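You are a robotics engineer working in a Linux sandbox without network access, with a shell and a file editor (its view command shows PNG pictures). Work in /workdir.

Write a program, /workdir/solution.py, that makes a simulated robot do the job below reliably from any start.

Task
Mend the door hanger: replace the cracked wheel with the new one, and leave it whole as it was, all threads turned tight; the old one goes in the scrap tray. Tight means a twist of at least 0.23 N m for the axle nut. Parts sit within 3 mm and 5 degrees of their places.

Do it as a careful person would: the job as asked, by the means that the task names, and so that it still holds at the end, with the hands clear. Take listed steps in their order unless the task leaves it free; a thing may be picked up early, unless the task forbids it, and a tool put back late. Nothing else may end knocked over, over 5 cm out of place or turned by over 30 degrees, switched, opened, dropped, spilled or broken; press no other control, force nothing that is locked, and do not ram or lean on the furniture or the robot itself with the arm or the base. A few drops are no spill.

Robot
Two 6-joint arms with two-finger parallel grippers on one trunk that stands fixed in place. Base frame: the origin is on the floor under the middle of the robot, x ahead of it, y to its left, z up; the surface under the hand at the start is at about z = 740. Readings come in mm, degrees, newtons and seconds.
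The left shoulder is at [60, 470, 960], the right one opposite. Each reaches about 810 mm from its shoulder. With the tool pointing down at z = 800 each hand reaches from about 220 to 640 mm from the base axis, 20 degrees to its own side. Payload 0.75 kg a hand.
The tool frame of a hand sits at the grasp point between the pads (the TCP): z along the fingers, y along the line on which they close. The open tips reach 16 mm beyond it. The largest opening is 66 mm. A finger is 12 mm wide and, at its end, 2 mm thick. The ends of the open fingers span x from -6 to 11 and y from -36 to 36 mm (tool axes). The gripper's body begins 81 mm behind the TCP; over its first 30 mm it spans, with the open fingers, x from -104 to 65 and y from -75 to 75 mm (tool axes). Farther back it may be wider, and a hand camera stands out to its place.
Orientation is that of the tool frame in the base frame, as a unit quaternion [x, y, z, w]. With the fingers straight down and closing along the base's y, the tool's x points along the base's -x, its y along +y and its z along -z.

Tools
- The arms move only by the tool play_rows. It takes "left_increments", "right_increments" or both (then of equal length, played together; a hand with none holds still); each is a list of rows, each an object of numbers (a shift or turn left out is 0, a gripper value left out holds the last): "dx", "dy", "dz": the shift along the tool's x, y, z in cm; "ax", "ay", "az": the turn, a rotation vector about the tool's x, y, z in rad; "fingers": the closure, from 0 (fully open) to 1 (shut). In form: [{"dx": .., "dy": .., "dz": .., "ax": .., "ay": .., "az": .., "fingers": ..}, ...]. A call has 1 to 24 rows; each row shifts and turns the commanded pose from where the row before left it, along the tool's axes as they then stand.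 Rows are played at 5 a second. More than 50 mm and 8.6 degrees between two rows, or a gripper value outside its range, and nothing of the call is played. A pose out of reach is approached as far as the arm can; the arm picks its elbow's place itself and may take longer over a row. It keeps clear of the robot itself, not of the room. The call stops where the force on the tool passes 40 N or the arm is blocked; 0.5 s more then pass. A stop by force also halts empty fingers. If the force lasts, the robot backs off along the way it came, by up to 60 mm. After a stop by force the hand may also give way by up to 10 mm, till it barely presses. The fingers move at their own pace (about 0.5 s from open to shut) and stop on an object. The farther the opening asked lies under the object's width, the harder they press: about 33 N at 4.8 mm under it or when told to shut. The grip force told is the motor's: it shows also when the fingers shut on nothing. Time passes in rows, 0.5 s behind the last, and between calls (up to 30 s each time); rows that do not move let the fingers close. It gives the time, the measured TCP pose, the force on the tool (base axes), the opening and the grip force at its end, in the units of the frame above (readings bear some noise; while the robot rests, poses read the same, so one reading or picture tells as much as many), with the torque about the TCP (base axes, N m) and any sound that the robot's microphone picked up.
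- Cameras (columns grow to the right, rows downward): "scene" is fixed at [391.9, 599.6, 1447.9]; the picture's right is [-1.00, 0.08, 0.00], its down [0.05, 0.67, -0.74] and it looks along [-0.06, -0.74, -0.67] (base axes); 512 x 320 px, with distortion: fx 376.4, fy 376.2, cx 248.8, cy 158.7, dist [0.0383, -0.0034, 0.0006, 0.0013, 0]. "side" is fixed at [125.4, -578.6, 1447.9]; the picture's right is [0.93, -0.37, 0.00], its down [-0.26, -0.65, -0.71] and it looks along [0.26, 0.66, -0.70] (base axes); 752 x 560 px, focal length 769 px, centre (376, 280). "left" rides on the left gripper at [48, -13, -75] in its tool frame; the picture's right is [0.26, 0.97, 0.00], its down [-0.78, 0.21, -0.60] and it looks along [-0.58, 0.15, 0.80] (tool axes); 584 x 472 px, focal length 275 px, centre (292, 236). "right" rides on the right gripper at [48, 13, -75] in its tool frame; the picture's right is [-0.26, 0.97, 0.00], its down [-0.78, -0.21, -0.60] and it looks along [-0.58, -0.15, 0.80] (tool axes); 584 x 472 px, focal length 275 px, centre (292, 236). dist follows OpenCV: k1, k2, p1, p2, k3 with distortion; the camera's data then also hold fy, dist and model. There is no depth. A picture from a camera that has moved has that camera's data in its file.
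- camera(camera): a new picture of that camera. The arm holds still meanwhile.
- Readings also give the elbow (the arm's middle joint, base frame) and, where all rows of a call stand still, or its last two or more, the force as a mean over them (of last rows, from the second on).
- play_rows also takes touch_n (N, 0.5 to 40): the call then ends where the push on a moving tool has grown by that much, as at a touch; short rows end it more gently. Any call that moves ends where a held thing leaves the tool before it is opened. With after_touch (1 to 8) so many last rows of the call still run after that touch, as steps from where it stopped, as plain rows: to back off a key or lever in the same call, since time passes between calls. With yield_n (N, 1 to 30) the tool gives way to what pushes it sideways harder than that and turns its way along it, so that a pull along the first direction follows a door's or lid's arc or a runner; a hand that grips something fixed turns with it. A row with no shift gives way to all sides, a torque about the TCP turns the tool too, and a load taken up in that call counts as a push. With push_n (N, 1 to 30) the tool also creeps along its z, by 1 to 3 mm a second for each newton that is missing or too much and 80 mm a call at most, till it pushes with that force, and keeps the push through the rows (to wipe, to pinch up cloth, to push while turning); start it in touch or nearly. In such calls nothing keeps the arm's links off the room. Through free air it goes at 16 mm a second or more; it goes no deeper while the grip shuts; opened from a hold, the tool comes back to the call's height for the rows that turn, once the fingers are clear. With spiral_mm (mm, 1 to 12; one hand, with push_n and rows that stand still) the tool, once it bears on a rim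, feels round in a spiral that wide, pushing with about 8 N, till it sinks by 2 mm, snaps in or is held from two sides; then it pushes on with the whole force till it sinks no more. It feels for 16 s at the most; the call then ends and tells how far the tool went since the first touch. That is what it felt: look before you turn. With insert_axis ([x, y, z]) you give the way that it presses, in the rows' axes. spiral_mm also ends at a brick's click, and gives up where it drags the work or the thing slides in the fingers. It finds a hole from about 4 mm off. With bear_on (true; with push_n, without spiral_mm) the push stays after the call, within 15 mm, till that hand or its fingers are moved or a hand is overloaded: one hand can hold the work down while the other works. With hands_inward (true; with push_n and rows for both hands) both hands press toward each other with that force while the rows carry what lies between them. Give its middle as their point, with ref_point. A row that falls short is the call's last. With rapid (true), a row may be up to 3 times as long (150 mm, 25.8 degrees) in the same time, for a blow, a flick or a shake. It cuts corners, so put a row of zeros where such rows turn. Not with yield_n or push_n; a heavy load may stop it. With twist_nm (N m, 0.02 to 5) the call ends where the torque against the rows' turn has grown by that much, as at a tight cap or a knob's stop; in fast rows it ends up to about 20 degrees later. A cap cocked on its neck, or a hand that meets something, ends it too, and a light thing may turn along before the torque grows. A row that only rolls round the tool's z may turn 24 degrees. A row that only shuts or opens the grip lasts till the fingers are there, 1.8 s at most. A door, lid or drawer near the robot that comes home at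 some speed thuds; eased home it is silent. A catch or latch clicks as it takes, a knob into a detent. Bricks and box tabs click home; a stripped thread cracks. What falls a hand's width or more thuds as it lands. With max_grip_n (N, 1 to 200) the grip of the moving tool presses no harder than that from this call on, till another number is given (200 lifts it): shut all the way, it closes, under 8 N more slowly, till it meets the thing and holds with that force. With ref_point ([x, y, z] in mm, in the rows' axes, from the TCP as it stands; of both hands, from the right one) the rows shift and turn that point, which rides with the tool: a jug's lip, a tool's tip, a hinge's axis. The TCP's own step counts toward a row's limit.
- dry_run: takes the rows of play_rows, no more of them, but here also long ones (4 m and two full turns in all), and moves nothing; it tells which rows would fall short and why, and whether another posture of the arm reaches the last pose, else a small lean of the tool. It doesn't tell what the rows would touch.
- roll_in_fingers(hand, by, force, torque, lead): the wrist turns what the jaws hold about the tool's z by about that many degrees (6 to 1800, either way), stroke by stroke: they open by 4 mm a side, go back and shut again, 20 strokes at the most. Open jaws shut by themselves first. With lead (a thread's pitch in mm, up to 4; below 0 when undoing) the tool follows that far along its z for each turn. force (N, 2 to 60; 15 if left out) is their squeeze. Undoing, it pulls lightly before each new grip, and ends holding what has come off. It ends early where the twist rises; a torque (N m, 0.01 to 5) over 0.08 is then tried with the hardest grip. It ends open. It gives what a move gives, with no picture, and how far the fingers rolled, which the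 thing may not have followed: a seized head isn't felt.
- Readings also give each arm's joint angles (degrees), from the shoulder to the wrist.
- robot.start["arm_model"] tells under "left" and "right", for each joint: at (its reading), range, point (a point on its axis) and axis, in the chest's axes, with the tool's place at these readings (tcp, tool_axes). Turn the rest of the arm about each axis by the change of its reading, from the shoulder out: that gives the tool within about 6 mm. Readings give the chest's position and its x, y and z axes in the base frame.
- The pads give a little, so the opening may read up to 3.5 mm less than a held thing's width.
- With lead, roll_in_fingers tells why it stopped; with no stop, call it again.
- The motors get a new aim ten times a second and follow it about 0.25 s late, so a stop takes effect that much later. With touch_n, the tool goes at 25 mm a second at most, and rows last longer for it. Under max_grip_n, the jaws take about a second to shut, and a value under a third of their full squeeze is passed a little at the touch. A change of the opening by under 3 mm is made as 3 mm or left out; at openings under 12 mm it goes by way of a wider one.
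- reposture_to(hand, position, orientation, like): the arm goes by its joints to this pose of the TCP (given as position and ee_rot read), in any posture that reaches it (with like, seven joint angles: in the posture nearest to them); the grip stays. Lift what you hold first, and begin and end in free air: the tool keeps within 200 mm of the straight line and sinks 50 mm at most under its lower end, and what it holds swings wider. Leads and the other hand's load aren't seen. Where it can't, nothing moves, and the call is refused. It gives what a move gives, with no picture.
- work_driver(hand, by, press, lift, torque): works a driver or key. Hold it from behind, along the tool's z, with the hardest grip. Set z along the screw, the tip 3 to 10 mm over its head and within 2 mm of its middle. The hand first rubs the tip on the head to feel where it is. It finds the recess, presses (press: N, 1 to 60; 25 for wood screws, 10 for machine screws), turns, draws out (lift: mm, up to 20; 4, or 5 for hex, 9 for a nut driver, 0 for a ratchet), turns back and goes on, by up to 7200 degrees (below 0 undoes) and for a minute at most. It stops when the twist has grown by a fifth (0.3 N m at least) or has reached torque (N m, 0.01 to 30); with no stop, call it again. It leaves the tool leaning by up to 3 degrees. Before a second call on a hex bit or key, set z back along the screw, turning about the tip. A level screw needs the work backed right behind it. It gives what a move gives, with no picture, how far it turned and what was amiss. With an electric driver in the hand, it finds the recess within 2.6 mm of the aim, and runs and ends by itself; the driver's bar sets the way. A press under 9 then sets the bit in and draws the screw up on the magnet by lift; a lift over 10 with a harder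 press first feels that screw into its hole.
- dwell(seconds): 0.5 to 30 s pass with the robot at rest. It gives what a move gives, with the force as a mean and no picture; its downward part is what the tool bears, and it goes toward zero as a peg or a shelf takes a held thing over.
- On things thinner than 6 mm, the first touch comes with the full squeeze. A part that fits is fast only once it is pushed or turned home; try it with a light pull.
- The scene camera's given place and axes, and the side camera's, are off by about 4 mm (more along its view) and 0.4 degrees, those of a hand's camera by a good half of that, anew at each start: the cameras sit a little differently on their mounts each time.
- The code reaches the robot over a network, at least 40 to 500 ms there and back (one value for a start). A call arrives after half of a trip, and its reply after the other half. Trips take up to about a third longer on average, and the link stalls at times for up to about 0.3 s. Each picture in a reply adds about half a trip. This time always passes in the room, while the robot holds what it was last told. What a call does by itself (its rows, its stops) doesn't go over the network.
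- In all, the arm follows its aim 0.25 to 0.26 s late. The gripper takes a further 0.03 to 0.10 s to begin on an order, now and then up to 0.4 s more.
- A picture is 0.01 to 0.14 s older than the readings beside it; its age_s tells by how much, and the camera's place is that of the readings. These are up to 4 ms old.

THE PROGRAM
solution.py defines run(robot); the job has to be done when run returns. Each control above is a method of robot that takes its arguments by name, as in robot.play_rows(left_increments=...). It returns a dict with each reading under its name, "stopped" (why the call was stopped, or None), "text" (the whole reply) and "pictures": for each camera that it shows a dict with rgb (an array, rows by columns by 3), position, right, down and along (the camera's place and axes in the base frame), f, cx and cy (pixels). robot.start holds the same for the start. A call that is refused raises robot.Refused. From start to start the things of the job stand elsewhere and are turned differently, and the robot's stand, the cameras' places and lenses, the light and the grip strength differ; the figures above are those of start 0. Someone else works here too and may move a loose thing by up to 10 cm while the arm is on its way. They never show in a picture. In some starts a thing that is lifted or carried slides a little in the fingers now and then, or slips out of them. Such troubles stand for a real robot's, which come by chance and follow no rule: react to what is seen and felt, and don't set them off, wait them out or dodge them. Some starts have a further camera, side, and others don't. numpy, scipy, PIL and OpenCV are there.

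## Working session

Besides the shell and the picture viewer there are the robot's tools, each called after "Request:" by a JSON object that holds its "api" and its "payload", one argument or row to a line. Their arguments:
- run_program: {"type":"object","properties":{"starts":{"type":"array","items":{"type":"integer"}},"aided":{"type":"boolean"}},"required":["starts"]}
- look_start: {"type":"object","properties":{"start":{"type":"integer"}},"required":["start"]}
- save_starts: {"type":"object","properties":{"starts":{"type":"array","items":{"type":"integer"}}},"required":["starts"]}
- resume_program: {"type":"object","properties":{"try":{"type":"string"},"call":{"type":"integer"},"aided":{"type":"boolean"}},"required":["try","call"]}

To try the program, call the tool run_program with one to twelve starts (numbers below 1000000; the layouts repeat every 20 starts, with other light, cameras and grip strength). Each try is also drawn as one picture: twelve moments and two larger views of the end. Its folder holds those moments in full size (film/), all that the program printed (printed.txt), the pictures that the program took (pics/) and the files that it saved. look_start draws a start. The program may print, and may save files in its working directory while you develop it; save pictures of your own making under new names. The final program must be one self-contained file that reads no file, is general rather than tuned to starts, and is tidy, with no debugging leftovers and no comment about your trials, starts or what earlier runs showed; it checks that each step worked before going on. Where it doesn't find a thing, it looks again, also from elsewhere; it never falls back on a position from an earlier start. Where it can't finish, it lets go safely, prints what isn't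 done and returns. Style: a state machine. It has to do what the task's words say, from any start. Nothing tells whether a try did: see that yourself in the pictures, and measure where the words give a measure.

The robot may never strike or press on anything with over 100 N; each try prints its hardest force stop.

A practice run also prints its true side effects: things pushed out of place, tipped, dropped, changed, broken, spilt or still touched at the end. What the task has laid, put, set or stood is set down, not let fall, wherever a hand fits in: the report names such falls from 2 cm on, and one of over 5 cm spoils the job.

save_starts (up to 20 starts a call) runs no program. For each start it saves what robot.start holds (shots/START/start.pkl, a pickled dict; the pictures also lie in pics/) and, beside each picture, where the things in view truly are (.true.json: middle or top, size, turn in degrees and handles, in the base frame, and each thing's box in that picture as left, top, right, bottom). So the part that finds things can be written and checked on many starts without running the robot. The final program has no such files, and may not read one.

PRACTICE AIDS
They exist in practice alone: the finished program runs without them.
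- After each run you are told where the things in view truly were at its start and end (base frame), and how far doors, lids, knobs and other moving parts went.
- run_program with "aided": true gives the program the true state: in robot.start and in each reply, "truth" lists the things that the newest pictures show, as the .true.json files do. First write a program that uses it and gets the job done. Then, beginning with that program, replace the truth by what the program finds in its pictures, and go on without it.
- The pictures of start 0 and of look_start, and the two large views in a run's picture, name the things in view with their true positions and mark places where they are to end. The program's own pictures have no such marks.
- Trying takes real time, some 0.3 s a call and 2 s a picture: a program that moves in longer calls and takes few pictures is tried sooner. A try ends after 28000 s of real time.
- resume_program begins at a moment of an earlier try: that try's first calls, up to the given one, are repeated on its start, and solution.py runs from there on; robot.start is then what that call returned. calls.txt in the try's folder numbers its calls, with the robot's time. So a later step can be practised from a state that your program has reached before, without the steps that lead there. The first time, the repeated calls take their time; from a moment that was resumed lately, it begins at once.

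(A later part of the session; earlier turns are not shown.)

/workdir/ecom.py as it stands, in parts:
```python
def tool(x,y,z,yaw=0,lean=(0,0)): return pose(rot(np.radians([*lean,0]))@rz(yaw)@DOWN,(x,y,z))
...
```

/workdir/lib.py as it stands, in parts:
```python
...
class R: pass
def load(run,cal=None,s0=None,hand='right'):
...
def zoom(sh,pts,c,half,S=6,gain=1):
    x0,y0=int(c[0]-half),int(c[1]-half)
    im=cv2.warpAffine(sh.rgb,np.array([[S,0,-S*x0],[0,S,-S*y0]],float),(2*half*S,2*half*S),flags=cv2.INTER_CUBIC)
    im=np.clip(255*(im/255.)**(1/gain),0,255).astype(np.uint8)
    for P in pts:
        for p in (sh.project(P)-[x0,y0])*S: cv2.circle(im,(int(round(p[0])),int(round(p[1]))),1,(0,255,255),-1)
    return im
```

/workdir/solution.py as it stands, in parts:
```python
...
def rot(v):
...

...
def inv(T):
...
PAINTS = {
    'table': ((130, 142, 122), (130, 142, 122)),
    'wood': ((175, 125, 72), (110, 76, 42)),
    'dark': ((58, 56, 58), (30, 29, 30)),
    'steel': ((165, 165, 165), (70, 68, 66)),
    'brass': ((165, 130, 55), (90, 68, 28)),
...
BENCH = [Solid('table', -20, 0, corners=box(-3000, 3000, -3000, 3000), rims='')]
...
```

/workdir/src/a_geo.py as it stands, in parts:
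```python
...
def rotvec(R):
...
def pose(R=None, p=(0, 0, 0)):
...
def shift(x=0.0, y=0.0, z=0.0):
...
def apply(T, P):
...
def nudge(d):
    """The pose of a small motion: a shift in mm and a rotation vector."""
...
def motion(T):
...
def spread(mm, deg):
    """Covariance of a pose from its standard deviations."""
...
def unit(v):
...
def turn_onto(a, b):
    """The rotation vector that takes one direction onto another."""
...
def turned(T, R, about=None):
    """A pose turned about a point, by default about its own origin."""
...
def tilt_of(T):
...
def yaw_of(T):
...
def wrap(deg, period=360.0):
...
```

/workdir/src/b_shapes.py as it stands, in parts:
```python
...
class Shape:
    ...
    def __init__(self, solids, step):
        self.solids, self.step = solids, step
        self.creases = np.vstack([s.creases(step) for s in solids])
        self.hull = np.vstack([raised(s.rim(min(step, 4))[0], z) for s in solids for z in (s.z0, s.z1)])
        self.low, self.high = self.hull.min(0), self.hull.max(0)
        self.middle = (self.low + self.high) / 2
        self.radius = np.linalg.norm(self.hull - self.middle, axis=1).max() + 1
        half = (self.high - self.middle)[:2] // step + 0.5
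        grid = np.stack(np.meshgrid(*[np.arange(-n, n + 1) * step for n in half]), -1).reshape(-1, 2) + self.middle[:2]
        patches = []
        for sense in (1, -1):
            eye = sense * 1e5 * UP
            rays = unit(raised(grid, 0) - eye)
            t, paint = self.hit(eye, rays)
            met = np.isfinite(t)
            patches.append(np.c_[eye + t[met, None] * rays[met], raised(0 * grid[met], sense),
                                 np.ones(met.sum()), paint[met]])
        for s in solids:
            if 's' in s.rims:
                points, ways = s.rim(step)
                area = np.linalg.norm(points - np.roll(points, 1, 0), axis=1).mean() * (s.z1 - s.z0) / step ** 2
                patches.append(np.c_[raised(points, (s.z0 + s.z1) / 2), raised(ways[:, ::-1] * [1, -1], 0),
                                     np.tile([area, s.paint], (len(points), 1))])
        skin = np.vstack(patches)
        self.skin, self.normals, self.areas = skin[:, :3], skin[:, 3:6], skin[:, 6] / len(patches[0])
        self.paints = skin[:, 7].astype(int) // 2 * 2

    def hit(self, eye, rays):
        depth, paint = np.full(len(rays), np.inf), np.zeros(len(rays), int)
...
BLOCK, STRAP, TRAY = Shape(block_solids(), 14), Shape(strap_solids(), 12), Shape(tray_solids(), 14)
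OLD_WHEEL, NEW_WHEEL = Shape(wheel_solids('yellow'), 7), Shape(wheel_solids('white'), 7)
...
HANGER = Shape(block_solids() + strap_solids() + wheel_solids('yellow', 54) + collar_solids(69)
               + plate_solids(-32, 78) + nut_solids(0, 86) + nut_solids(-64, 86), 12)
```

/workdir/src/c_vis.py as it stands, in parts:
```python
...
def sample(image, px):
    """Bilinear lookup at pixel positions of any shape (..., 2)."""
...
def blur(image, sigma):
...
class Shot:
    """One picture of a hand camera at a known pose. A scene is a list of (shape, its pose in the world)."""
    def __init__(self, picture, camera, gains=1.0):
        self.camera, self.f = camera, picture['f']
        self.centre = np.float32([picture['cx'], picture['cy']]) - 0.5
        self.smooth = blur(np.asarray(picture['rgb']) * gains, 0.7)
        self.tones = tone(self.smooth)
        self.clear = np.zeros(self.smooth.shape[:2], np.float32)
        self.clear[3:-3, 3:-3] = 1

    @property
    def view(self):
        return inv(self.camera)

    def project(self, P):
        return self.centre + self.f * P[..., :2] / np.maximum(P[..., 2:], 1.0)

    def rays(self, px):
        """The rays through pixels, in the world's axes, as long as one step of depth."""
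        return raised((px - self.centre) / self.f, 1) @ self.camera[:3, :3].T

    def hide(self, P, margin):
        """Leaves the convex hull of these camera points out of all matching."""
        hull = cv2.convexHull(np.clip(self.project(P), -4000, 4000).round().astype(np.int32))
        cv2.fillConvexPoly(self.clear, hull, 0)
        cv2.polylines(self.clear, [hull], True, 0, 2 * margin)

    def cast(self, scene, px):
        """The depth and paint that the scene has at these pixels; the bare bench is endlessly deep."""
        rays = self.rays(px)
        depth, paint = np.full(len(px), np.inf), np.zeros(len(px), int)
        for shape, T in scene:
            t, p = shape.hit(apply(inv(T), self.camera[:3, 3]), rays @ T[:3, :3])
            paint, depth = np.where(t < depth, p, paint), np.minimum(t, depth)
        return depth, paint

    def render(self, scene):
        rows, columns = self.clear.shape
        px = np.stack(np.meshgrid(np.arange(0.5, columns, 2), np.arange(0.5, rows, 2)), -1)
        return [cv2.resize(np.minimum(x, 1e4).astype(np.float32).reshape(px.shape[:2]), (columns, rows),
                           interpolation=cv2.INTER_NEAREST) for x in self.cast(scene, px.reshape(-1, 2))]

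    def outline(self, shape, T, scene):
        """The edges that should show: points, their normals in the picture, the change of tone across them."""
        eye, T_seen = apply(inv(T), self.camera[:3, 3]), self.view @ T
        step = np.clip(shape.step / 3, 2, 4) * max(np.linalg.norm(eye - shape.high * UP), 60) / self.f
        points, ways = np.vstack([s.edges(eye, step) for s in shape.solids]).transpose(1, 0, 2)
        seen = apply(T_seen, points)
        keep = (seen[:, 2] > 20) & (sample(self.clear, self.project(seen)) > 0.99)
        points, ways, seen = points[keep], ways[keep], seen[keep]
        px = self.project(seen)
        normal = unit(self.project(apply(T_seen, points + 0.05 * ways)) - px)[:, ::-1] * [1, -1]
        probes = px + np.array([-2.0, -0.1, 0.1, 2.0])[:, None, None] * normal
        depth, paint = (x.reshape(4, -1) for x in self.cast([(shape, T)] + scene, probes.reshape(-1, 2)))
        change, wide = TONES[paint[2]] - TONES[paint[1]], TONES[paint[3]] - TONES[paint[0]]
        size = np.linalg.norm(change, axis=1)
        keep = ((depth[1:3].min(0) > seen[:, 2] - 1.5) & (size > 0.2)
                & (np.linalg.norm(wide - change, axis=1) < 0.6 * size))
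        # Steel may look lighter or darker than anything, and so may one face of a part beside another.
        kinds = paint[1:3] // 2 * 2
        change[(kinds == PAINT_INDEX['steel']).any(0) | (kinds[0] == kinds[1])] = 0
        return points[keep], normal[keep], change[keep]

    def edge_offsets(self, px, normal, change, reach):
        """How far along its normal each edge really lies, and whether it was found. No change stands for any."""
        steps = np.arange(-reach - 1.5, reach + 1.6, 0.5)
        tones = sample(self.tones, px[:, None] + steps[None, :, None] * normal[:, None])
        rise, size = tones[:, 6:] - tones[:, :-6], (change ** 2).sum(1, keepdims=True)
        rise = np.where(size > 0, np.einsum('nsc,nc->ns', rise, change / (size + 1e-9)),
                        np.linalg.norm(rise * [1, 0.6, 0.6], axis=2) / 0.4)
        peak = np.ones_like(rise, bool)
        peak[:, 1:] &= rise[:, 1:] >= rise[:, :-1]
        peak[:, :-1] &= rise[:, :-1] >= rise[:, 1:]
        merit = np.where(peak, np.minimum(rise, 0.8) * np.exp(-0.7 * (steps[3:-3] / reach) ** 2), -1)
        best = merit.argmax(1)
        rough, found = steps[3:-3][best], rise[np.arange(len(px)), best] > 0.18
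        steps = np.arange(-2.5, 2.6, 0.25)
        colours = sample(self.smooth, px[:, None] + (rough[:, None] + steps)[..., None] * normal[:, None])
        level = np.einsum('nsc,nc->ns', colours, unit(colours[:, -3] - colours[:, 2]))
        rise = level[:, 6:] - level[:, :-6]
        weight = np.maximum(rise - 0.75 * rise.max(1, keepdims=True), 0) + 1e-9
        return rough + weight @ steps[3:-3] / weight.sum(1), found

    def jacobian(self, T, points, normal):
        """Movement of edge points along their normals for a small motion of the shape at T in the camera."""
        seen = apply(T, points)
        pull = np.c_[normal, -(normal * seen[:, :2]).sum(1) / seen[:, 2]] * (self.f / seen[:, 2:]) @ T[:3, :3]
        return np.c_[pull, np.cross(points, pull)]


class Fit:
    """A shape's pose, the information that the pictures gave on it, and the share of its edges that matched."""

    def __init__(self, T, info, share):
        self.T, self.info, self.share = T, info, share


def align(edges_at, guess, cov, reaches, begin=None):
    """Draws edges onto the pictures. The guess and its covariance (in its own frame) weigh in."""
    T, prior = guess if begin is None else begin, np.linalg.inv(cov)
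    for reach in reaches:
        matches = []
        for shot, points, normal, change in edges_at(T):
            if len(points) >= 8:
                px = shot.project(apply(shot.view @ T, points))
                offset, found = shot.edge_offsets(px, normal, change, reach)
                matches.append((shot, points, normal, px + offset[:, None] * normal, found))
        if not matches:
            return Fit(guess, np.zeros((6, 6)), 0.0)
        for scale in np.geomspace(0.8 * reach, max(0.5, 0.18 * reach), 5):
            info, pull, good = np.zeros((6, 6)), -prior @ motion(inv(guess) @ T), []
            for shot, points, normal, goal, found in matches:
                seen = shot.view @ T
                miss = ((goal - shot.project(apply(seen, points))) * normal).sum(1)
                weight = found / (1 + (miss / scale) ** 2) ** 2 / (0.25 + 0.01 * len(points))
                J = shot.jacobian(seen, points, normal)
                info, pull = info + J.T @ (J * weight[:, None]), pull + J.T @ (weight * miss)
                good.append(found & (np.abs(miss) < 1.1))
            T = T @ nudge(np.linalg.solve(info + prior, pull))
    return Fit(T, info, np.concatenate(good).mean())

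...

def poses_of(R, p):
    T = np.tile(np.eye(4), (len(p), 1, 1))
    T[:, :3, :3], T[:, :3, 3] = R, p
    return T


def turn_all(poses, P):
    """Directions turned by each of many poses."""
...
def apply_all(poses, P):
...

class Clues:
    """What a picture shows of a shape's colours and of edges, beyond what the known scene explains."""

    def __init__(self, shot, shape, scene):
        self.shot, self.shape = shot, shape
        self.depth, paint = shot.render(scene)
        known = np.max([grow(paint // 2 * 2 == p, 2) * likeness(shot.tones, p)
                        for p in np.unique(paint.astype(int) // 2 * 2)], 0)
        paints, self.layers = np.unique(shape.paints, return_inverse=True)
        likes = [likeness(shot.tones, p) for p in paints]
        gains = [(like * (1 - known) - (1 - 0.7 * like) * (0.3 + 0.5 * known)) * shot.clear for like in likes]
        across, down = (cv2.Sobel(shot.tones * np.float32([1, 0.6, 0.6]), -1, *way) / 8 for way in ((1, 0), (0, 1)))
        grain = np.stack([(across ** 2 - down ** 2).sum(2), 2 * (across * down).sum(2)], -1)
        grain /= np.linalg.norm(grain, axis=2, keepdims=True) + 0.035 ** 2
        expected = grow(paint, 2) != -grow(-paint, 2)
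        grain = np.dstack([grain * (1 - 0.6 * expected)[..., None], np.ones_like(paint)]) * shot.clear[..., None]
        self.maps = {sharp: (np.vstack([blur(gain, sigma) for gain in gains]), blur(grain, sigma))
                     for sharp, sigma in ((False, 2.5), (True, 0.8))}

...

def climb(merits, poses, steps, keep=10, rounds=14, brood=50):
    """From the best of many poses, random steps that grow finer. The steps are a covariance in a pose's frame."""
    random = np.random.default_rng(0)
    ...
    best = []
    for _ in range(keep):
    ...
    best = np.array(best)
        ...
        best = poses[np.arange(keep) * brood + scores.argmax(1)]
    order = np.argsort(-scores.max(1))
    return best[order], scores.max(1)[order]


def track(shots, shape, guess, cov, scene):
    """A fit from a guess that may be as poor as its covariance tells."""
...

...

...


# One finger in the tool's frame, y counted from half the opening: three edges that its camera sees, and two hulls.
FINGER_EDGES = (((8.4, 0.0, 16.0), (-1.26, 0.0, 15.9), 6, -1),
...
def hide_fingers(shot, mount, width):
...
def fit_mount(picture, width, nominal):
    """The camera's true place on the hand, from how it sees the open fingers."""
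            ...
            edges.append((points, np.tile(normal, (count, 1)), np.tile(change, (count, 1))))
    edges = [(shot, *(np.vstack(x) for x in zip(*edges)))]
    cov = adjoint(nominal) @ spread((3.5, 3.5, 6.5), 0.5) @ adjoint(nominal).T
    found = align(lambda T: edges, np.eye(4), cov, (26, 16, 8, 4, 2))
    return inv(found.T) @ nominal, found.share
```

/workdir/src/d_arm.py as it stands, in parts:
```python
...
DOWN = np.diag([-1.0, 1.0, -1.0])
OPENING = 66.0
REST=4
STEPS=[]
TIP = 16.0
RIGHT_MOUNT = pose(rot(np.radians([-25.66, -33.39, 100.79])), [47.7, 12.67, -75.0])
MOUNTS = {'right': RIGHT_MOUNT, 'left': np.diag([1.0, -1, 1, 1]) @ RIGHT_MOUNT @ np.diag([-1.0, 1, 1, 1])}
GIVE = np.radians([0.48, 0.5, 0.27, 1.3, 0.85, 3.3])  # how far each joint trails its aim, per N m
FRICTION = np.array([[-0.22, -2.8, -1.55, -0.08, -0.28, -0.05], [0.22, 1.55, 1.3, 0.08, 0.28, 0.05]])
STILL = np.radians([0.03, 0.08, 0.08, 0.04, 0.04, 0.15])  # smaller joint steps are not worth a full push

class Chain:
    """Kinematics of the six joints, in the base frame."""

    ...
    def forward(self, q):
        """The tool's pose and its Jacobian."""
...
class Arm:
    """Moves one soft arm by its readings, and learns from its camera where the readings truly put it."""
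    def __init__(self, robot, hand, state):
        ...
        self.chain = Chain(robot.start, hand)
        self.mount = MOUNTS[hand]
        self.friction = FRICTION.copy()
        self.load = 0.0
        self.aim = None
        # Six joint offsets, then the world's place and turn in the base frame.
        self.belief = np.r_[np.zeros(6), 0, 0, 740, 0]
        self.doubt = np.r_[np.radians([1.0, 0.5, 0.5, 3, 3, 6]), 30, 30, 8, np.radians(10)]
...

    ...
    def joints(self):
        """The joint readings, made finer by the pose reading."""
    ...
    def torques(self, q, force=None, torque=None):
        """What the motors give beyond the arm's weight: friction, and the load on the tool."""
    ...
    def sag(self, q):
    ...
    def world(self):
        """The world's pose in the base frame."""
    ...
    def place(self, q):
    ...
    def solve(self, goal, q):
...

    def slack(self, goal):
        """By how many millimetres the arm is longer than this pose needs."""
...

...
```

```bash
cd /workdir && python3 - <<'E'
s=open('src/c_vis.py').read()
s=s.replace('''        self.maps = {sharp:''','''        self.gains = gains
        self.maps = {sharp:''')
s=s.replace('''# One finger in the tool's frame''','''def spot(shot, shape, scene, floor, near, radius, level):
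    """The likeliest poses of a shape within a radius of a place, with their merits. It lies level or in any way."""
    clues, random, count = Clues(shot, shape, scene), np.random.default_rng(0), 14000
    eye, rows, columns = shot.camera[:3, 3], *shot.clear.shape
    rays = shot.rays(np.stack(np.meshgrid(np.arange(columns), np.arange(rows)), -1).reshape(-1, 2))
    depth = np.minimum(clues.depth.ravel(), eye[2] / np.maximum(-rays[:, 2], 0.05))
    ground = eye + depth[:, None] * rays
    gain = np.maximum(clues.gains[np.bincount(clues.layers, shape.areas).argmax()], 0)
    size = np.min((shape.high - shape.low)[:2]) * shot.f / (1.2 * eye[2])
    lure = np.maximum(blur(gain, size / 4) - 0.9 * blur(gain, size), 0).ravel() * depth
    lure = lure ** 1.5 * (np.hypot(*(ground - near)[:, :2].T) < radius) * (unit(rays)[:, 2] < -0.4) + 1e-9
    picks = random.choice(len(lure), count, p=lure / lure.sum())
    angles = random.uniform(0, [360, 90, 360], (count, 3))
    angles[:, 1] = 0 if level else np.clip(2 * angles[:, 1] - 70, 0, 90)
    poses = poses_of(Rotation.from_euler('ZXZ', angles, degrees=True).as_matrix(), np.zeros((count, 3)))
    height = ground[picks, 2] * (random.random(count) < 0.7) - turn_all(poses, shape.hull - shape.middle)[..., 2].min(1)
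    middles = eye + ((height - eye[2]) / np.minimum(rays[picks, 2], -0.05))[:, None] * rays[picks]
    poses[:, :3, 3] = middles - poses[:, :3, :3] @ shape.middle
    feet = np.vstack([shape.hull[::1 + len(shape.hull) // 40], shape.skin[::3]])

    def merits(poses, sharp):
        P = apply_all(poses, feet)
        gap = np.abs((P[..., 2] - floor(P)).min(1))
        return clues.merits(poses, sharp) - np.clip(0.03 * (gap - 0.15 * shape.radius), 0, 0.6)

    step = 0.08 * shape.radius + 1.5
    return zip(*climb(merits, poses, spread(step, (1, 1, 6) if level else 8), keep=14))


# One finger in the tool's frame''')
open('src/c_vis.py','w').write(s)

s=open('src/d_arm.py').read()
s=s.replace('REST=4\nSTEPS=[]\n','')
s=s.replace("GIVE = np.radians([0.48, 0.5, 0.27, 1.3, 0.85, 3.3])","GIVE = np.radians([0.35, 0.48, 0.3, 0.7, 0.38, 2.0])")
s=s.replace("[[-0.22, -2.8, -1.55, -0.08, -0.28, -0.05], [0.22, 1.55, 1.3, 0.08, 0.28, 0.05]]","[[-0.22, -3.2, -1.3, -0.06, -0.29, -0.02], [0.22, 1.8, 1.0, 0.07, 0.28, 0.02]]")
s=s.replace('''class Chain:''','''class Setback(Exception):
    """A step did not go as planned."""


class Dropped(Setback):
    """The held part has left the fingers."""


class Chain:''')
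s=s.replace("        self.aim = None\n        # Six","        # Six")
s=s.replace("        self.mount = MOUNTS[hand]\n","        self.mount, self.gains = MOUNTS[hand], 1.0\n")
a=s.index("    def slack(self, goal):")
s=s[:a]+'''    @property
    def shoulder(self):
        return apply(inv(self.world), self.chain.shoulder)

    def slack(self, goals):
        """By how many millimetres the arm is longer than each pose needs."""
        wrists = goals[..., :3, 3] - self.chain.hand_length * goals[..., :3, 2]
        return self.chain.span - np.linalg.norm(wrists - self.shoulder, axis=-1)

    def leaned(self, goal, deg, about=None):
        """The pose with the wrist tipped toward the shoulder."""
        return turned(goal, rot(np.radians(deg) * unit(np.cross(goal[:3, 3] - self.shoulder, UP))), about)

    def within_reach(self, goal, slack=12.0, about=None):
        for deg in range(60):
            if self.slack(self.leaned(goal, deg, about)) >= slack:
                return self.leaned(goal, deg, about)
        raise Setback('a place is out of reach')

    def posture(self, goal):
        """The joints for a pose, or None where they would come near their limits."""
        chain, q = self.chain, self.chain.zero.copy()
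        now, then = ((T[:3, 3] - chain.shoulder) * [1, 1, 0] for T in (chain.tool, self.world @ goal))
        q[0] += turn_onto(now, then) @ chain.axes[0]
        q[5] += np.radians(yaw_of(goal) - yaw_of(self.place(q))) * np.sign(chain.axes[5, 2])
        q = np.radians(wrap(np.degrees(self.solve(goal, q))))
        room = np.minimum(q - chain.limits[:, 0], chain.limits[:, 1] - q).min()
        there = np.abs(self.place(q) - goal).max() < 0.01
        return q if there and room > np.radians(5) and abs(q[3]) < np.radians(80) else None

    @property
    def twist(self):
        """The last joint's angle; anticlockwise as seen from behind the hand counts positive."""
        return np.degrees(self.joints[5]) * -np.sign(self.chain.axes[5] @ self.chain.tool[:3, 2])

    @property
    def torque(self):
        """How hard the hand twists what it holds."""
        return abs(self.torques(self.joints)[5])

    # ---- moving

    def play(self, rows, **options):
        """Plays rows and tells whether they were stopped by the torque."""
        for first in range(0, len(rows), 24):
            reply = self.robot.play_rows(**{f'{self.hand}_increments': rows[first:first + 24]}, **options)
            self.state.update({f'{hand}_mean force': reply[f'{hand}_wrist_force'] for hand in MOUNTS}, **reply)
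            if reply['stopped'] and 'torque grew' in reply['stopped']:
                return True
            if reply['stopped']:
                raise (Dropped if 'left the tool' in reply['stopped'] else Setback)(reply['stopped'])
        return False

    def drive(self, path, width=None, push=0.0):
        """Takes the joints through a path, aiming each far enough ahead to overcome its friction."""
        q = self.joints
        torque = self.torques(q)
        aim, rows = self.chain.forward(q + self.sag(q) + GIVE * torque)[0], []
        for goal in path:
            low, high = self.friction + self.torques(goal, (push - self.load) * UP, np.zeros(3))
            way, middle = np.clip((goal - q) / STILL, -1, 1), (low + high) / 2
            edge = np.where(way > 0, np.clip(torque, high, 2 * high - middle), np.clip(torque, 2 * low - middle, low))
            torque = middle + np.abs(way) * (edge - middle)
            target, q = self.chain.forward(goal + self.sag(goal) + GIVE * torque)[0], goal
            step = motion(inv(aim) @ target)
            count = int(max(np.linalg.norm(step[:3]) / 48, np.degrees(np.linalg.norm(step[3:])) / 8.4)) + 1
            for left in range(count, 0, -1):
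                step = motion(inv(aim) @ target) / left
                aim = aim @ nudge(step)
                rows.append(dict(zip(('dx', 'dy', 'dz', 'ax', 'ay', 'az'), map(float, step / [10, 10, 10, 1, 1, 1]))))
        if width is not None:
            rows[0]['fingers'] = closure(width)
        self.play(rows + [{'dz': 0.0}] * 4)

    def roll(self, deg, pace=23.0, **options):
        """Turns the last joint alone."""
        count = int(abs(deg) / pace) + 1
        return self.play([{'az': float(-np.radians(deg) / count)}] * count + [{'dz': 0.0}], **options)

    def go(self, *goals, pace=20.0, **options):
        """Straight lines through the poses."""
        q, path = self.joints, []
        here = self.place(q)
        for goal in goals:
            goal = self.within_reach(goal, 3)
            move, turn = goal[:3, 3] - here[:3, 3], rotvec(goal[:3, :3] @ here[:3, :3].T)
            count = int(max(np.linalg.norm(move) / pace, np.degrees(np.linalg.norm(turn)) / 7)) + 1
            for share in np.arange(1, count + 1) / count:
                q = self.solve(pose(rot(share * turn) @ here[:3, :3], here[:3, 3] + share * move), q)
                path.append(q)
            here = goal
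        self.drive(path, **options)

    def rise(self, mm, **options):
        self.go(shift(z=mm) @ self.at, **options)

    def miss(self, goal):
        T = self.at
        return np.r_[goal[:3, 3] - T[:3, 3], np.degrees(rotvec(goal[:3, :3] @ T[:3, :3].T))]

    def sway(self, steps, **options):
        """Small level moves (x, y and a turn in degrees, each from here) by the wrist alone, which is finer."""
        q = self.joints
        J = np.kron(np.eye(2), self.world[:3, :3].T) @ self.chain.forward(q + self.errors[:6])[1]
        steps = np.linalg.solve(J[[0, 1, 5], 3:], (np.array(steps) * [1, 1, np.pi / 180]).T).T
        self.drive([q + np.r_[0, 0, 0, step] for step in steps], **options)

    def settle(self, goal, across=0.4, height=1.0, tilt=1.0, turn=0.5, tries=8):
        """Corrects until the tool is there; the last sideways steps are left to the wrist."""
        for _ in range(tries):
            miss = self.miss(goal)
            if abs(miss[2]) > height or np.hypot(*miss[3:5]) > tilt or np.hypot(*miss[:2]) > 2.5 + across:
                self.drive([self.solve(goal, self.joints)])
            elif np.hypot(*miss[:2]) > across or abs(miss[5]) > turn:
                self.sway([miss[[0, 1, 5]]])
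            else:
                break
        return self.miss(goal)

    def grip(self, width):
        self.play([{'fingers': closure(width)}] + [{'dz': 0.0}] * 3)
        return self.width

    # ---- its camera

    def shot(self, picture):
        shot = Shot(picture, self.at @ self.mount, self.gains)
        hide_fingers(shot, self.mount, self.width)
        return shot

    def shoot(self):
        return self.shot(self.robot.camera(camera=self.hand)['pictures'][self.hand])

    def adjust_camera(self, picture):
        """Takes the camera's place from the fingers, and its colour balance from the bench under the hand."""
        self.mount = fit_mount(picture, self.width, MOUNTS[self.hand])[0]
        shot = self.shot(picture)
        bench = np.stack(np.meshgrid(np.arange(290, 430, 5), np.arange(-300, 300, 5), BENCH), -1).reshape(-1, 3)
        px = shot.project(apply(shot.view @ inv(self.world), bench))
        self.gains *= PAINTS['table'][0] / np.median(sample(shot.smooth, px)[sample(shot.clear, px) > 0.99], 0)
'''
s=s.replace("self.belief = np.r_[np.zeros(6), 0, 0, 740, 0]","self.belief = np.r_[np.zeros(6), 0, 0, BENCH, 0]")
s=s.replace("OPENING = 66.0\n","BENCH = 740.0\nOPENING = 66.0\n")
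s=s.replace('''class Chain:''','''def closure(width):
    return float(np.clip(1 - width / OPENING, 0, 1))


class Chain:''')
open('src/d_arm.py','w').write(s)
E
cat > t12.py <<'E'
from lib import *
import time
for s in range(20):
  st=pickle.load(open(f'shots/{s}/start.pkl','rb'));r=R();r.start=st
  th={t['name']:t for c in ('scene','right','left') for t in json.load(open(f'shots/{s}/pics/000_{c}.true.json'))['things']}
  A=np.array(th['cracked wheel']['centre']);A[2]=0
  for h in ('right','left'):
    a=Arm(r,h,dict(st));pic=st['pictures'][h];a.adjust_camera(pic);sh=a.shot(pic)
    t=time.time();c=list(spot(sh,HANGER,[],lambda P:0,np.r_[450,0,0],500,True));t=time.time()-t
    out=[]
    for T,m in c[:3]:
        f=track([sh],HANGER,T,spread(8,3),[]);out.append((round(m,2),round(f.share,2),int(np.linalg.norm(f.T[:3,3]-A))))
    print(s,h,'%.1fs'%t,a.gains,[tuple(map(float,o)) for o in out])
E
python3 t12.py
```

```text
0 right 1.2s [0.74 0.86 0.87] [(0.47, 0.96, 18.0), (0.46, 0.96, 18.0), (0.45, 0.96, 18.0)]
0 left 1.1s [0.9  0.97 0.91] [(0.26, 0.74, 121.0), (0.24, 0.99, 17.0), (0.11, 0.28, 35.0)]
1 right 1.2s [0.7  0.73 0.71] [(0.4, 0.85, 5.0), (0.4, 0.95, 6.0), (0.36, 0.82, 105.0)]
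1 left 1.2s [0.83 0.91 0.86] [(0.36, 0.7, 102.0), (0.36, 0.7, 102.0), (0.29, 0.98, 6.0)]
2 right 1.2s [0.76 0.82 0.83] [(0.19, 0.72, 123.0), (0.12, 0.27, 115.0), (0.08, 0.27, 23.0)]
2 left 1.3s [0.89 0.95 0.95] [(0.38, 0.93, 26.0), (0.34, 0.66, 98.0), (0.3, 0.67, 79.0)]
3 right 1.2s [1.   1.04 1.05] [(0.49, 0.97, 26.0), (0.49, 0.97, 26.0), (0.48, 0.96, 26.0)]
3 left 1.2s [1.04 1.06 1.07] [(0.24, 0.97, 29.0), (0.1, 0.47, 16.0), (0.09, 0.51, 20.0)]
4 right 1.1s [1.07 1.18 1.22] [(0.58, 0.92, 12.0), (0.33, 0.69, 101.0), (0.32, 0.7, 101.0)]
4 left 1.2s [0.96 1.12 1.2 ] [(0.36, 1.0, 15.0), (0.35, 1.0, 15.0), (0.32, 0.62, 109.0)]
5 right 1.2s [0.94 1.05 1.05] [(0.55, 0.96, 11.0), (0.52, 0.96, 11.0), (0.41, 0.96, 10.0)]
5 left 1.3s [0.85 0.99 1.  ] [(0.43, 1.0, 20.0), (0.41, 1.0, 20.0), (0.41, 1.0, 20.0)]
6 right 1.2s [0.98 0.94 0.86] [(0.5, 0.93, 13.0), (0.44, 0.92, 13.0), (0.4, 0.66, 93.0)]
6 left 1.2s [1.07 1.1  1.06] [(0.42, 0.61, 117.0), (0.42, 0.61, 117.0), (0.39, 0.56, 122.0)]
7 right 1.0s [0.93 1.02 1.04] [(0.71, 0.97, 7.0), (0.7, 0.97, 7.0), (0.7, 0.97, 7.0)]
7 left 1.2s [1.05 1.16 1.18] [(0.28, 0.68, 107.0), (0.15, 0.98, 4.0), (0.1, 0.24, 34.0)]
8 right 1.2s [1.02 1.06 1.07] [(0.58, 0.96, 24.0), (0.56, 0.96, 24.0), (0.55, 0.95, 25.0)]
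8 left 1.2s [0.96 1.   0.99] [(0.25, 1.0, 11.0), (0.09, 0.41, 57.0), (0.04, 0.0, 214.0)]
9 right 1.2s [1.04 1.15 1.12] [(0.4, 0.93, 27.0), (0.39, 0.93, 26.0), (0.38, 0.93, 27.0)]
9 left 1.2s [1.05 1.19 1.21] [(0.35, 0.67, 92.0), (0.33, 0.95, 15.0), (0.33, 0.68, 92.0)]
10 right 1.2s [0.84 0.9  0.92] [(0.57, 0.95, 5.0), (0.54, 0.96, 6.0), (0.52, 0.95, 5.0)]
10 left 1.1s [0.96 1.07 1.08] [(0.27, 0.98, 28.0), (0.26, 1.0, 27.0), (0.25, 0.71, 102.0)]
11 right 1.2s [0.93 0.98 0.98] [(0.63, 0.95, 25.0), (0.63, 0.95, 25.0), (0.62, 0.94, 25.0)]
11 left 1.2s [0.81 0.88 0.86] [(0.39, 0.66, 93.0), (0.38, 0.67, 92.0), (0.36, 0.68, 93.0)]
12 right 1.2s [0.99 1.04 1.  ] [(0.12, 0.22, 30.0), (0.07, 0.13, 104.0), (0.05, 0.3, 171.0)]
12 left 1.2s [0.99 1.07 1.03] [(0.24, 0.88, 11.0), (0.21, 0.54, 98.0), (0.1, 0.43, 33.0)]
13 right 1.2s [0.75 0.86 0.91] [(0.4, 0.96, 32.0), (0.3, 0.75, 130.0), (0.23, 0.63, 137.0)]
13 left 1.1s [0.78 0.87 0.92] [(0.53, 0.99, 20.0), (0.51, 0.99, 20.0), (0.5, 0.77, 120.0)]
14 right 1.2s [0.96 1.01 0.97] [(0.43, 0.92, 15.0), (0.42, 0.93, 15.0), (0.3, 0.76, 107.0)]
14 left 1.2s [1.01 1.09 1.05] [(0.33, 0.72, 111.0), (0.25, 0.87, 6.0), (0.24, 0.99, 10.0)]
15 right 1.2s [0.56 0.61 0.59] [(0.49, 0.9, 5.0), (0.47, 0.9, 5.0), (0.46, 0.91, 5.0)]
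15 left 1.2s [0.91 0.96 0.9 ] [(0.28, 0.63, 117.0), (0.24, 0.89, 13.0), (0.21, 0.95, 19.0)]
16 right 1.2s [0.84 0.92 0.92] [(0.45, 0.94, 10.0), (0.44, 0.94, 10.0), (0.26, 0.94, 10.0)]
16 left 1.2s [0.72 0.83 0.86] [(0.24, 0.56, 106.0), (0.23, 0.94, 17.0), (0.14, 0.57, 34.0)]
17 right 1.3s [0.93 1.05 1.1 ] [(0.6, 0.98, 12.0), (0.58, 0.98, 12.0), (0.58, 0.98, 12.0)]
17 left 1.1s [1.01 1.22 1.3 ] [(0.35, 0.74, 88.0), (0.17, 0.67, 39.0), (0.17, 0.7, 23.0)]
18 right 1.3s [1.06 1.12 1.09] [(0.2, 0.7, 91.0), (0.17, 0.32, 13.0), (0.11, 0.23, 130.0)]
18 left 1.2s [1.12 1.25 1.23] [(0.26, 0.54, 115.0), (0.24, 0.88, 16.0), (0.21, 0.85, 6.0)]
19 right 1.2s [1.14 1.12 1.05] [(0.4, 0.97, 39.0), (0.37, 0.97, 39.0), (0.24, 0.71, 74.0)]
19 left 1.2s [0.97 1.02 1.  ] [(0.46, 0.65, 113.0), (0.4, 0.93, 9.0), (0.34, 0.47, 85.0)]
```

```bash
cd /workdir && python3 - <<'E'
s=open('src/c_vis.py').read()
a=s.index('class Fit:');b=s.index('def poses_of')
s=s[:a]+'''class Fit:
    """A shape's pose, the information that the picture gave on it, and the share of its edges that matched."""

    def __init__(self, T, info, share):
        self.T, self.info, self.share, self.merit = T, info, share, 0.0


def align(shot, edges_at, guess, cov, reaches=(6, 3, 2), begin=None):
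    """Draws edges onto the picture. The guess and its covariance (in its own frame) weigh in."""
    T, prior = guess if begin is None else begin, np.linalg.inv(cov)
    for reach in reaches:
        points, normal, change = edges_at(T)
        if len(points) < 8:
            return Fit(guess, np.zeros((6, 6)), 0.0)
        px = shot.project(apply(shot.view @ T, points))
        offset, found = shot.edge_offsets(px, normal, change, reach)
        for scale in np.geomspace(0.8 * reach, max(0.5, 0.18 * reach), 5):
            miss = offset + ((px - shot.project(apply(shot.view @ T, points))) * normal).sum(1)
            weight = found / (1 + (miss / scale) ** 2) ** 2 / (0.25 + 0.01 * len(points))
            J = shot.jacobian(shot.view @ T, points, normal)
            info = J.T @ (J * weight[:, None])
            T = T @ nudge(np.linalg.solve(info + prior, J.T @ (weight * miss) - prior @ motion(inv(guess) @ T)))
    return Fit(T, info, (found & (np.abs(miss) < 1.1)).mean())


def fit(shot, shape, scene, guess, cov, **options):
    return align(shot, lambda T: shot.outline(shape, T, scene), guess, cov, **options)


'''+s[b:]
a=s.index('class Clues:');b=s.index('def climb(');c=s.index('def track(');d=s.index("# One finger in the tool's frame")
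clues,climb=s[a:b],s[b:c]
clues=clues.replace('''class Clues:
    """What a picture shows of a shape's colours and of edges, beyond what the known scene explains."""''','''class Finder:
    """Finds a shape by the colours and edges in a picture that the known scene doesn't explain."""''').replace("self.shot, self.shape = shot, shape","self.shot, self.shape, self.scene = shot, shape, scene")
clues=clues.replace("        self.gains = gains\n","        self.main_gain = gains[np.bincount(self.layers, shape.areas).argmax()]\n")
clues=clues.rstrip('\n')+'''

    def track(self, guess, cov):
        """A fit from a guess that may be as poor as its covariance tells."""
        draws = np.random.default_rng(0).standard_normal((1000, 6)) @ np.linalg.cholesky(cov).T
        back, prior = inv(guess), np.linalg.inv(cov)

        def merits(poses, sharp):
            off = back @ poses
            off = np.c_[off[:, :3, 3], rotvec(off[:, :3, :3])]
            return self.merits(poses, sharp) - 0.008 * ((off @ prior) * off).sum(1)

        best = climb(merits, guess @ poses_of(rot(draws[:, 3:]), draws[:, :3]), cov / 4, keep=4, rounds=10)[0]
        fits = [fit(self.shot, self.shape, self.scene, guess, cov, reaches=(5, 3, 2), begin=T) for T in (best, guess)]
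        for found in fits:
            found.merit = merits(found.T[None], True)[0]
        return max(fits, key=lambda found: found.share + found.merit)

    def spot(self, floor, near, radius, level):
        """The best fit within a radius of a place. The shape rests on the floor, level or in any way."""
        shot, shape, random, count = self.shot, self.shape, np.random.default_rng(0), 16000
        eye, (rows, columns) = shot.camera[:3, 3], shot.clear.shape
        rays = shot.rays(np.stack(np.meshgrid(np.arange(columns), np.arange(rows)), -1).reshape(-1, 2))
        fall = np.maximum(-rays[:, 2], 0.05)
        depth = np.minimum(self.depth.ravel(), eye[2] / fall)
        ground = eye + depth[:, None] * rays
        gain, size = np.maximum(self.main_gain, 0), min((shape.high - shape.low)[:2]) * shot.f / (1.2 * eye[2])
        lure = (np.maximum(blur(gain, size / 4) - 0.9 * blur(gain, size), 0).ravel() * depth) ** 1.5
        lure = lure * (np.hypot(*(ground - near)[:, :2].T) < radius) * (unit(rays)[:, 2] < -0.4) + 1e-9
        picks = random.choice(len(lure), count, p=lure / lure.sum())
        angles = random.uniform(0, [360, 90, 360], (count, 3))
        angles[:, 1] = 0 if level else np.clip(2 * angles[:, 1] - 70, 0, 90)
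        poses = poses_of(Rotation.from_euler('ZXZ', angles, degrees=True).as_matrix(), np.zeros((count, 3)))
        marks = shape.middle + (random.choice(shape.skin, count) - shape.middle) * random.random((count, 1))
        marks = np.einsum('kij,kj->ki', poses[:, :3, :3], marks)
        rise = ground[picks, 2] * (random.random(count) < 0.7) - turn_all(poses, shape.feet)[..., 2].min(1)
        poses[:, :3, 3] = eye + ((eye[2] - rise - marks[:, 2]) / fall[picks])[:, None] * rays[picks] - marks

        def unrest(poses):
            P = apply_all(poses, shape.feet)
            return np.clip(0.03 * (np.abs((P[..., 2] - floor(P)).min(1)) - 0.15 * shape.radius - 1), 0, 0.6)

        step, tried, fits = 0.08 * shape.radius + 1.5, [], []
        for T in climb(lambda poses, sharp: self.merits(poses, sharp) - unrest(poses), poses,
                       spread(step, (1.5, 1.5, 5) if level else 8), keep=16):
            if len(tried) < 5 and all(np.linalg.norm((T - other)[:3, 2:] * [shape.radius, 1]) > step for other in tried):
                tried.append(T)
                fits.append(self.track(T, spread(step, (2, 2, 4) if level else 6)))
                fits[-1].merit -= unrest(fits[-1].T[None])[0]
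        return max(fits, key=lambda found: found.share + found.merit)


'''
climb=climb.replace('''    order = np.argsort(-scores.max(1))
    return best[order], scores.max(1)[order]''','''    return best[np.argsort(-scores.max(1))]''')
s=s[:a]+climb+clues+s[d:]
s=s.replace('''    edges = [(shot, *(np.vstack(x) for x in zip(*edges)))]''','''    edges = [np.vstack(x) for x in zip(*edges)]''').replace("align(lambda T: edges,","align(shot, lambda T: edges,")
open('src/c_vis.py','w').write(s)
s=open('src/b_shapes.py').read()
s=s.replace('''        self.paints = skin[:, 7].astype(int) // 2 * 2
''','''        self.paints = skin[:, 7].astype(int) // 2 * 2
        self.feet = np.vstack([self.hull[::1 + len(self.hull) // 60], self.skin[::1 + len(self.skin) // 30]])
''')
open('src/b_shapes.py','w').write(s)
E
cat > t12.py <<'E'
from lib import *
import time
for s in range(20):
  st=pickle.load(open(f'shots/{s}/start.pkl','rb'));r=R();r.start=st
  th={t['name']:t for c in ('scene','right','left') for t in json.load(open(f'shots/{s}/pics/000_{c}.true.json'))['things']}
  A=np.array(th['cracked wheel']['centre']);A[2]=0
  for h in ('right','left'):
    a=Arm(r,h,dict(st));pic=st['pictures'][h];a.adjust_camera(pic);sh=a.shot(pic)
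    t=time.time();f=Finder(sh,HANGER,[]).spot(lambda P:0,np.r_[450,0,0],500,True);t=time.time()-t
    out='%2d %5s %.1fs  %.2f %.2f %3d'%(s,h,t,f.merit,f.share,np.linalg.norm(f.T[:3,3]-A))
    sh.camera=inv(f.T)@sh.camera
    for n,S,lev in (('new wheel',NEW_WHEEL,False),('scrap tray',TRAY,True)):
        g=Finder(sh,S,[(HANGER,np.eye(4))]).spot(lambda P:0,np.zeros(3),450,lev)
        out+='  | %.2f %.2f %3d z%3d t%2d'%(g.merit,g.share,np.linalg.norm((g.T[:3,3]+A-th[n]['centre'])[:2]),g.T[2,3],tilt_of(g.T))
    print(out)
E
python3 t12.py
```

```text
 0 right 1.9s  0.46 0.96  18  | 0.65 0.93 113 z 29 t84  | 0.35 0.72   5 z  5 t 6
 0  left 1.8s  0.27 1.00  20  | 0.61 0.49 436 z 19 t36  | 0.39 0.67   1 z -4 t 3
 1 right 1.8s  0.42 0.95   4  | 0.83 0.87 203 z 27 t72  | 0.06 0.94   7 z  6 t 3
 1  left 1.9s  0.40 0.97   5  | -0.12 0.88 693 z 29 t38  | 0.29 0.60   2 z -8 t 2
 2 right 1.8s  0.33 0.96  24  | 0.97 0.00 424 z 28 t35  | 0.02 0.91   8 z  1 t 6
 2  left 1.8s  0.38 0.88  23  | 0.60 0.55 424 z 30 t84  | 0.46 0.61   2 z -3 t 4
 3 right 1.8s  0.45 0.96  26  | 0.90 0.96   3 z  7 t 1  | 0.39 0.62   9 z  0 t 6
 3  left 1.8s  0.22 0.97  29  | 0.53 0.82 588 z 17 t28  | 0.46 0.66   6 z -7 t 1
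 4 right 1.9s  0.61 0.92  12  | 0.13 1.00 156 z 27 t44  | 0.07 0.92  11 z -7 t 5
 4  left 1.8s  0.34 1.00  15  | 0.01 0.88 158 z 28 t41  | 0.34 0.57   5 z-12 t 5
 5 right 1.9s  0.57 0.96  11  | 0.85 0.50 314 z 27 t34  | 0.31 0.85  11 z-11 t 3
 5  left 1.9s  0.42 1.00  20  | 0.65 0.59 246 z 23 t87  | 0.50 0.45   1 z -3 t 0
 6 right 1.9s  0.57 0.92  13  | 0.83 0.69 402 z 30 t42  | 0.16 0.15 551 z  6 t12
 6  left 1.7s  0.37 0.99  24  | 0.56 1.00 209 z 28 t82  | 0.38 0.59   4 z-12 t 3
 7 right 1.9s  0.70 0.97   7  | 0.89 0.97   1 z  8 t 1  | 0.00 1.00   1 z  2 t 3
 7  left 1.7s  0.32 1.00   4  | 0.76 0.55 500 z 21 t48  | 0.49 0.74   1 z -8 t 3
 8 right 1.8s  0.54 0.95  24  | 0.90 1.00   1 z  8 t 0  | 0.54 0.61   6 z  0 t 5
 8  left 1.8s  0.24 1.00   4  | 0.55 0.49 457 z 20 t34  | 0.49 0.65   1 z -4 t 4
 9 right 1.8s  0.38 0.93  27  | 0.61 0.62 236 z 28 t89  | 0.39 0.64  10 z -6 t 5
 9  left 1.7s  0.33 0.94  17  | 0.43 0.33 295 z 24 t47  | 0.47 0.66   0 z -6 t 3
10 right 1.8s  0.59 0.95   5  | 0.88 0.93   1 z  7 t 1  | 0.25 0.81   4 z -2 t 6
10  left 1.7s  0.28 1.00  27  | 0.65 0.44 540 z 25 t45  | 0.50 0.63   3 z -6 t 3
11 right 1.8s  0.61 0.93  25  | 0.85 1.00 108 z 23 t70  | 0.55 0.69   9 z -8 t 4
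11  left 1.7s  0.33 0.99  15  | 0.43 0.50 429 z 22 t33  | 0.44 0.70   1 z -8 t 0
12 right 1.6s  0.23 0.95  30  | 0.93 0.98   2 z  7 t 0  | 0.26 0.67   8 z -4 t 5
12  left 1.6s  0.23 0.88  10  | 0.93 0.48 211 z 29 t71  | 0.41 0.56   5 z -9 t 4
13 right 1.6s  0.36 0.96  29  | 0.89 0.24 529 z 23 t34  | 0.02 0.07 527 z 13 t 2
13  left 1.6s  0.52 0.99  20  | 0.66 0.41 400 z 22 t50  | 0.53 0.65   3 z -5 t 2
14 right 1.7s  0.43 0.92  15  | 0.87 0.98   0 z  9 t 1  | 0.09 0.10 708 z  0 t 8
14  left 1.8s  0.30 0.99  10  | 0.77 0.49 299 z 27 t71  | 0.45 0.62   2 z -9 t 0
15 right 1.9s  0.47 0.90   6  | 0.25 0.79 323 z 28 t39  | 0.03 0.50 682 z  3 t 1
15  left 1.8s  0.23 0.94  14  | 0.58 0.56 276 z 34 t87  | 0.49 0.59   3 z -1 t 3
16 right 1.8s  0.41 0.94  10  | 0.73 0.63 364 z 24 t48  | 0.43 0.78  10 z -7 t 5
16  left 1.9s  0.25 0.97  11  | 0.42 0.83 459 z 28 t40  | 0.38 0.62   1 z -9 t 5
17 right 1.9s  0.60 0.98  12  | 0.89 0.96   0 z  9 t 0  | 0.06 0.60  16 z -5 t 5
17  left 1.8s  0.34 0.95  25  | 0.80 0.20 567 z 20 t27  | 0.43 0.67   6 z-12 t 1
18 right 1.9s  0.45 0.96  14  | 0.67 0.55 348 z 28 t44  | 0.02 0.17 465 z 14 t 2
18  left 1.9s  0.22 0.88  16  | 0.32 0.33 582 z 35 t80  | 0.39 0.65   3 z -1 t 3
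19 right 1.9s  0.43 0.97  39  | 0.49 0.49 247 z 32 t86  | 0.36 0.70  10 z -4 t 6
19  left 2.0s  0.42 0.93   9  | 0.84 0.70 436 z 25 t27  | 0.47 0.58   3 z -4 t 2
```

```bash
cd /workdir && cat >> lib.py <<'E'
def show(sh,items,half=None,S=4,gain=1.3,scene=[]):
    pts=[apply(sh.view@T,sh.outline(s,T,scene)[0]) for s,T in items]
    s,T=items[0];h=sh.project(apply(sh.view@T,s.hull));c=(h.min(0)+h.max(0))/2
    sh.rgb=np.clip(sh.smooth,0,255)
    return zoom(sh,pts,c,half or 60,S,gain)
E
sed -i 's/im=np.clip(255\*(im\/255.)/im=np.clip(255*(np.maximum(im,0)\/255.)/' lib.py
cat > t13.py <<'E'
from lib import *
ims=[]
for s,h in ((13,'left'),(8,'right'),(11,'right'),(5,'left')):
    st=pickle.load(open(f'shots/{s}/start.pkl','rb'));r=R();r.start=st
    a=Arm(r,h,dict(st));pic=st['pictures'][h];a.adjust_camera(pic);sh=a.shot(pic)
    f=Finder(sh,HANGER,[]).spot(lambda P:0,np.r_[450,0,0],500,True)
    sh.camera=inv(f.T)@sh.camera
    g=Finder(sh,TRAY,[(HANGER,np.eye(4))]).spot(lambda P:0,np.zeros(3),450,True)
    ims.append(show(sh,[(TRAY,g.T)],75,4))
Image.fromarray(np.vstack([np.hstack(ims[:2]),np.hstack(ims[2:])])).save('v/m.png')
E
python3 t13.py
```

```text
(no output)
```

View /workdir/v/m.png

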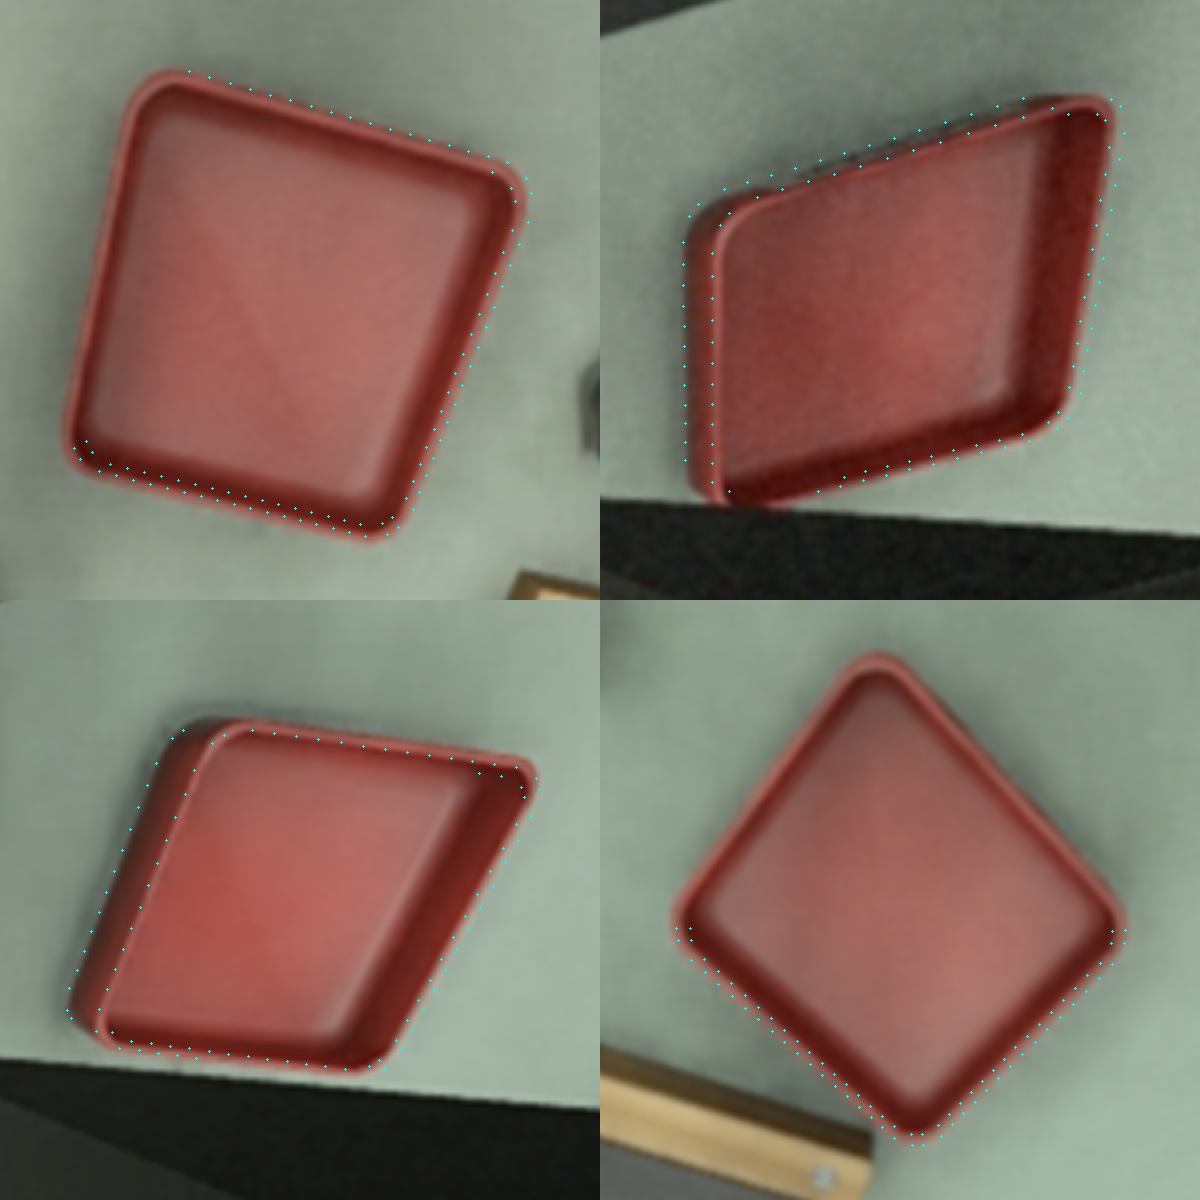

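```bash
cd /workdir && cat >> t13.py <<'E'
P=sh.outline(TRAY,g.T,[])[0];print(len(P));print(np.histogram(np.degrees(np.arctan2(P[:,1],P[:,0])),8,(-180,180))[0])
Image.fromarray(ims[3][:300,150:450]).resize((900,900),0).save('v/m.png')
E
python3 t13.py
```

```text
75
[18  0  0  0  4 16 17 20]
```

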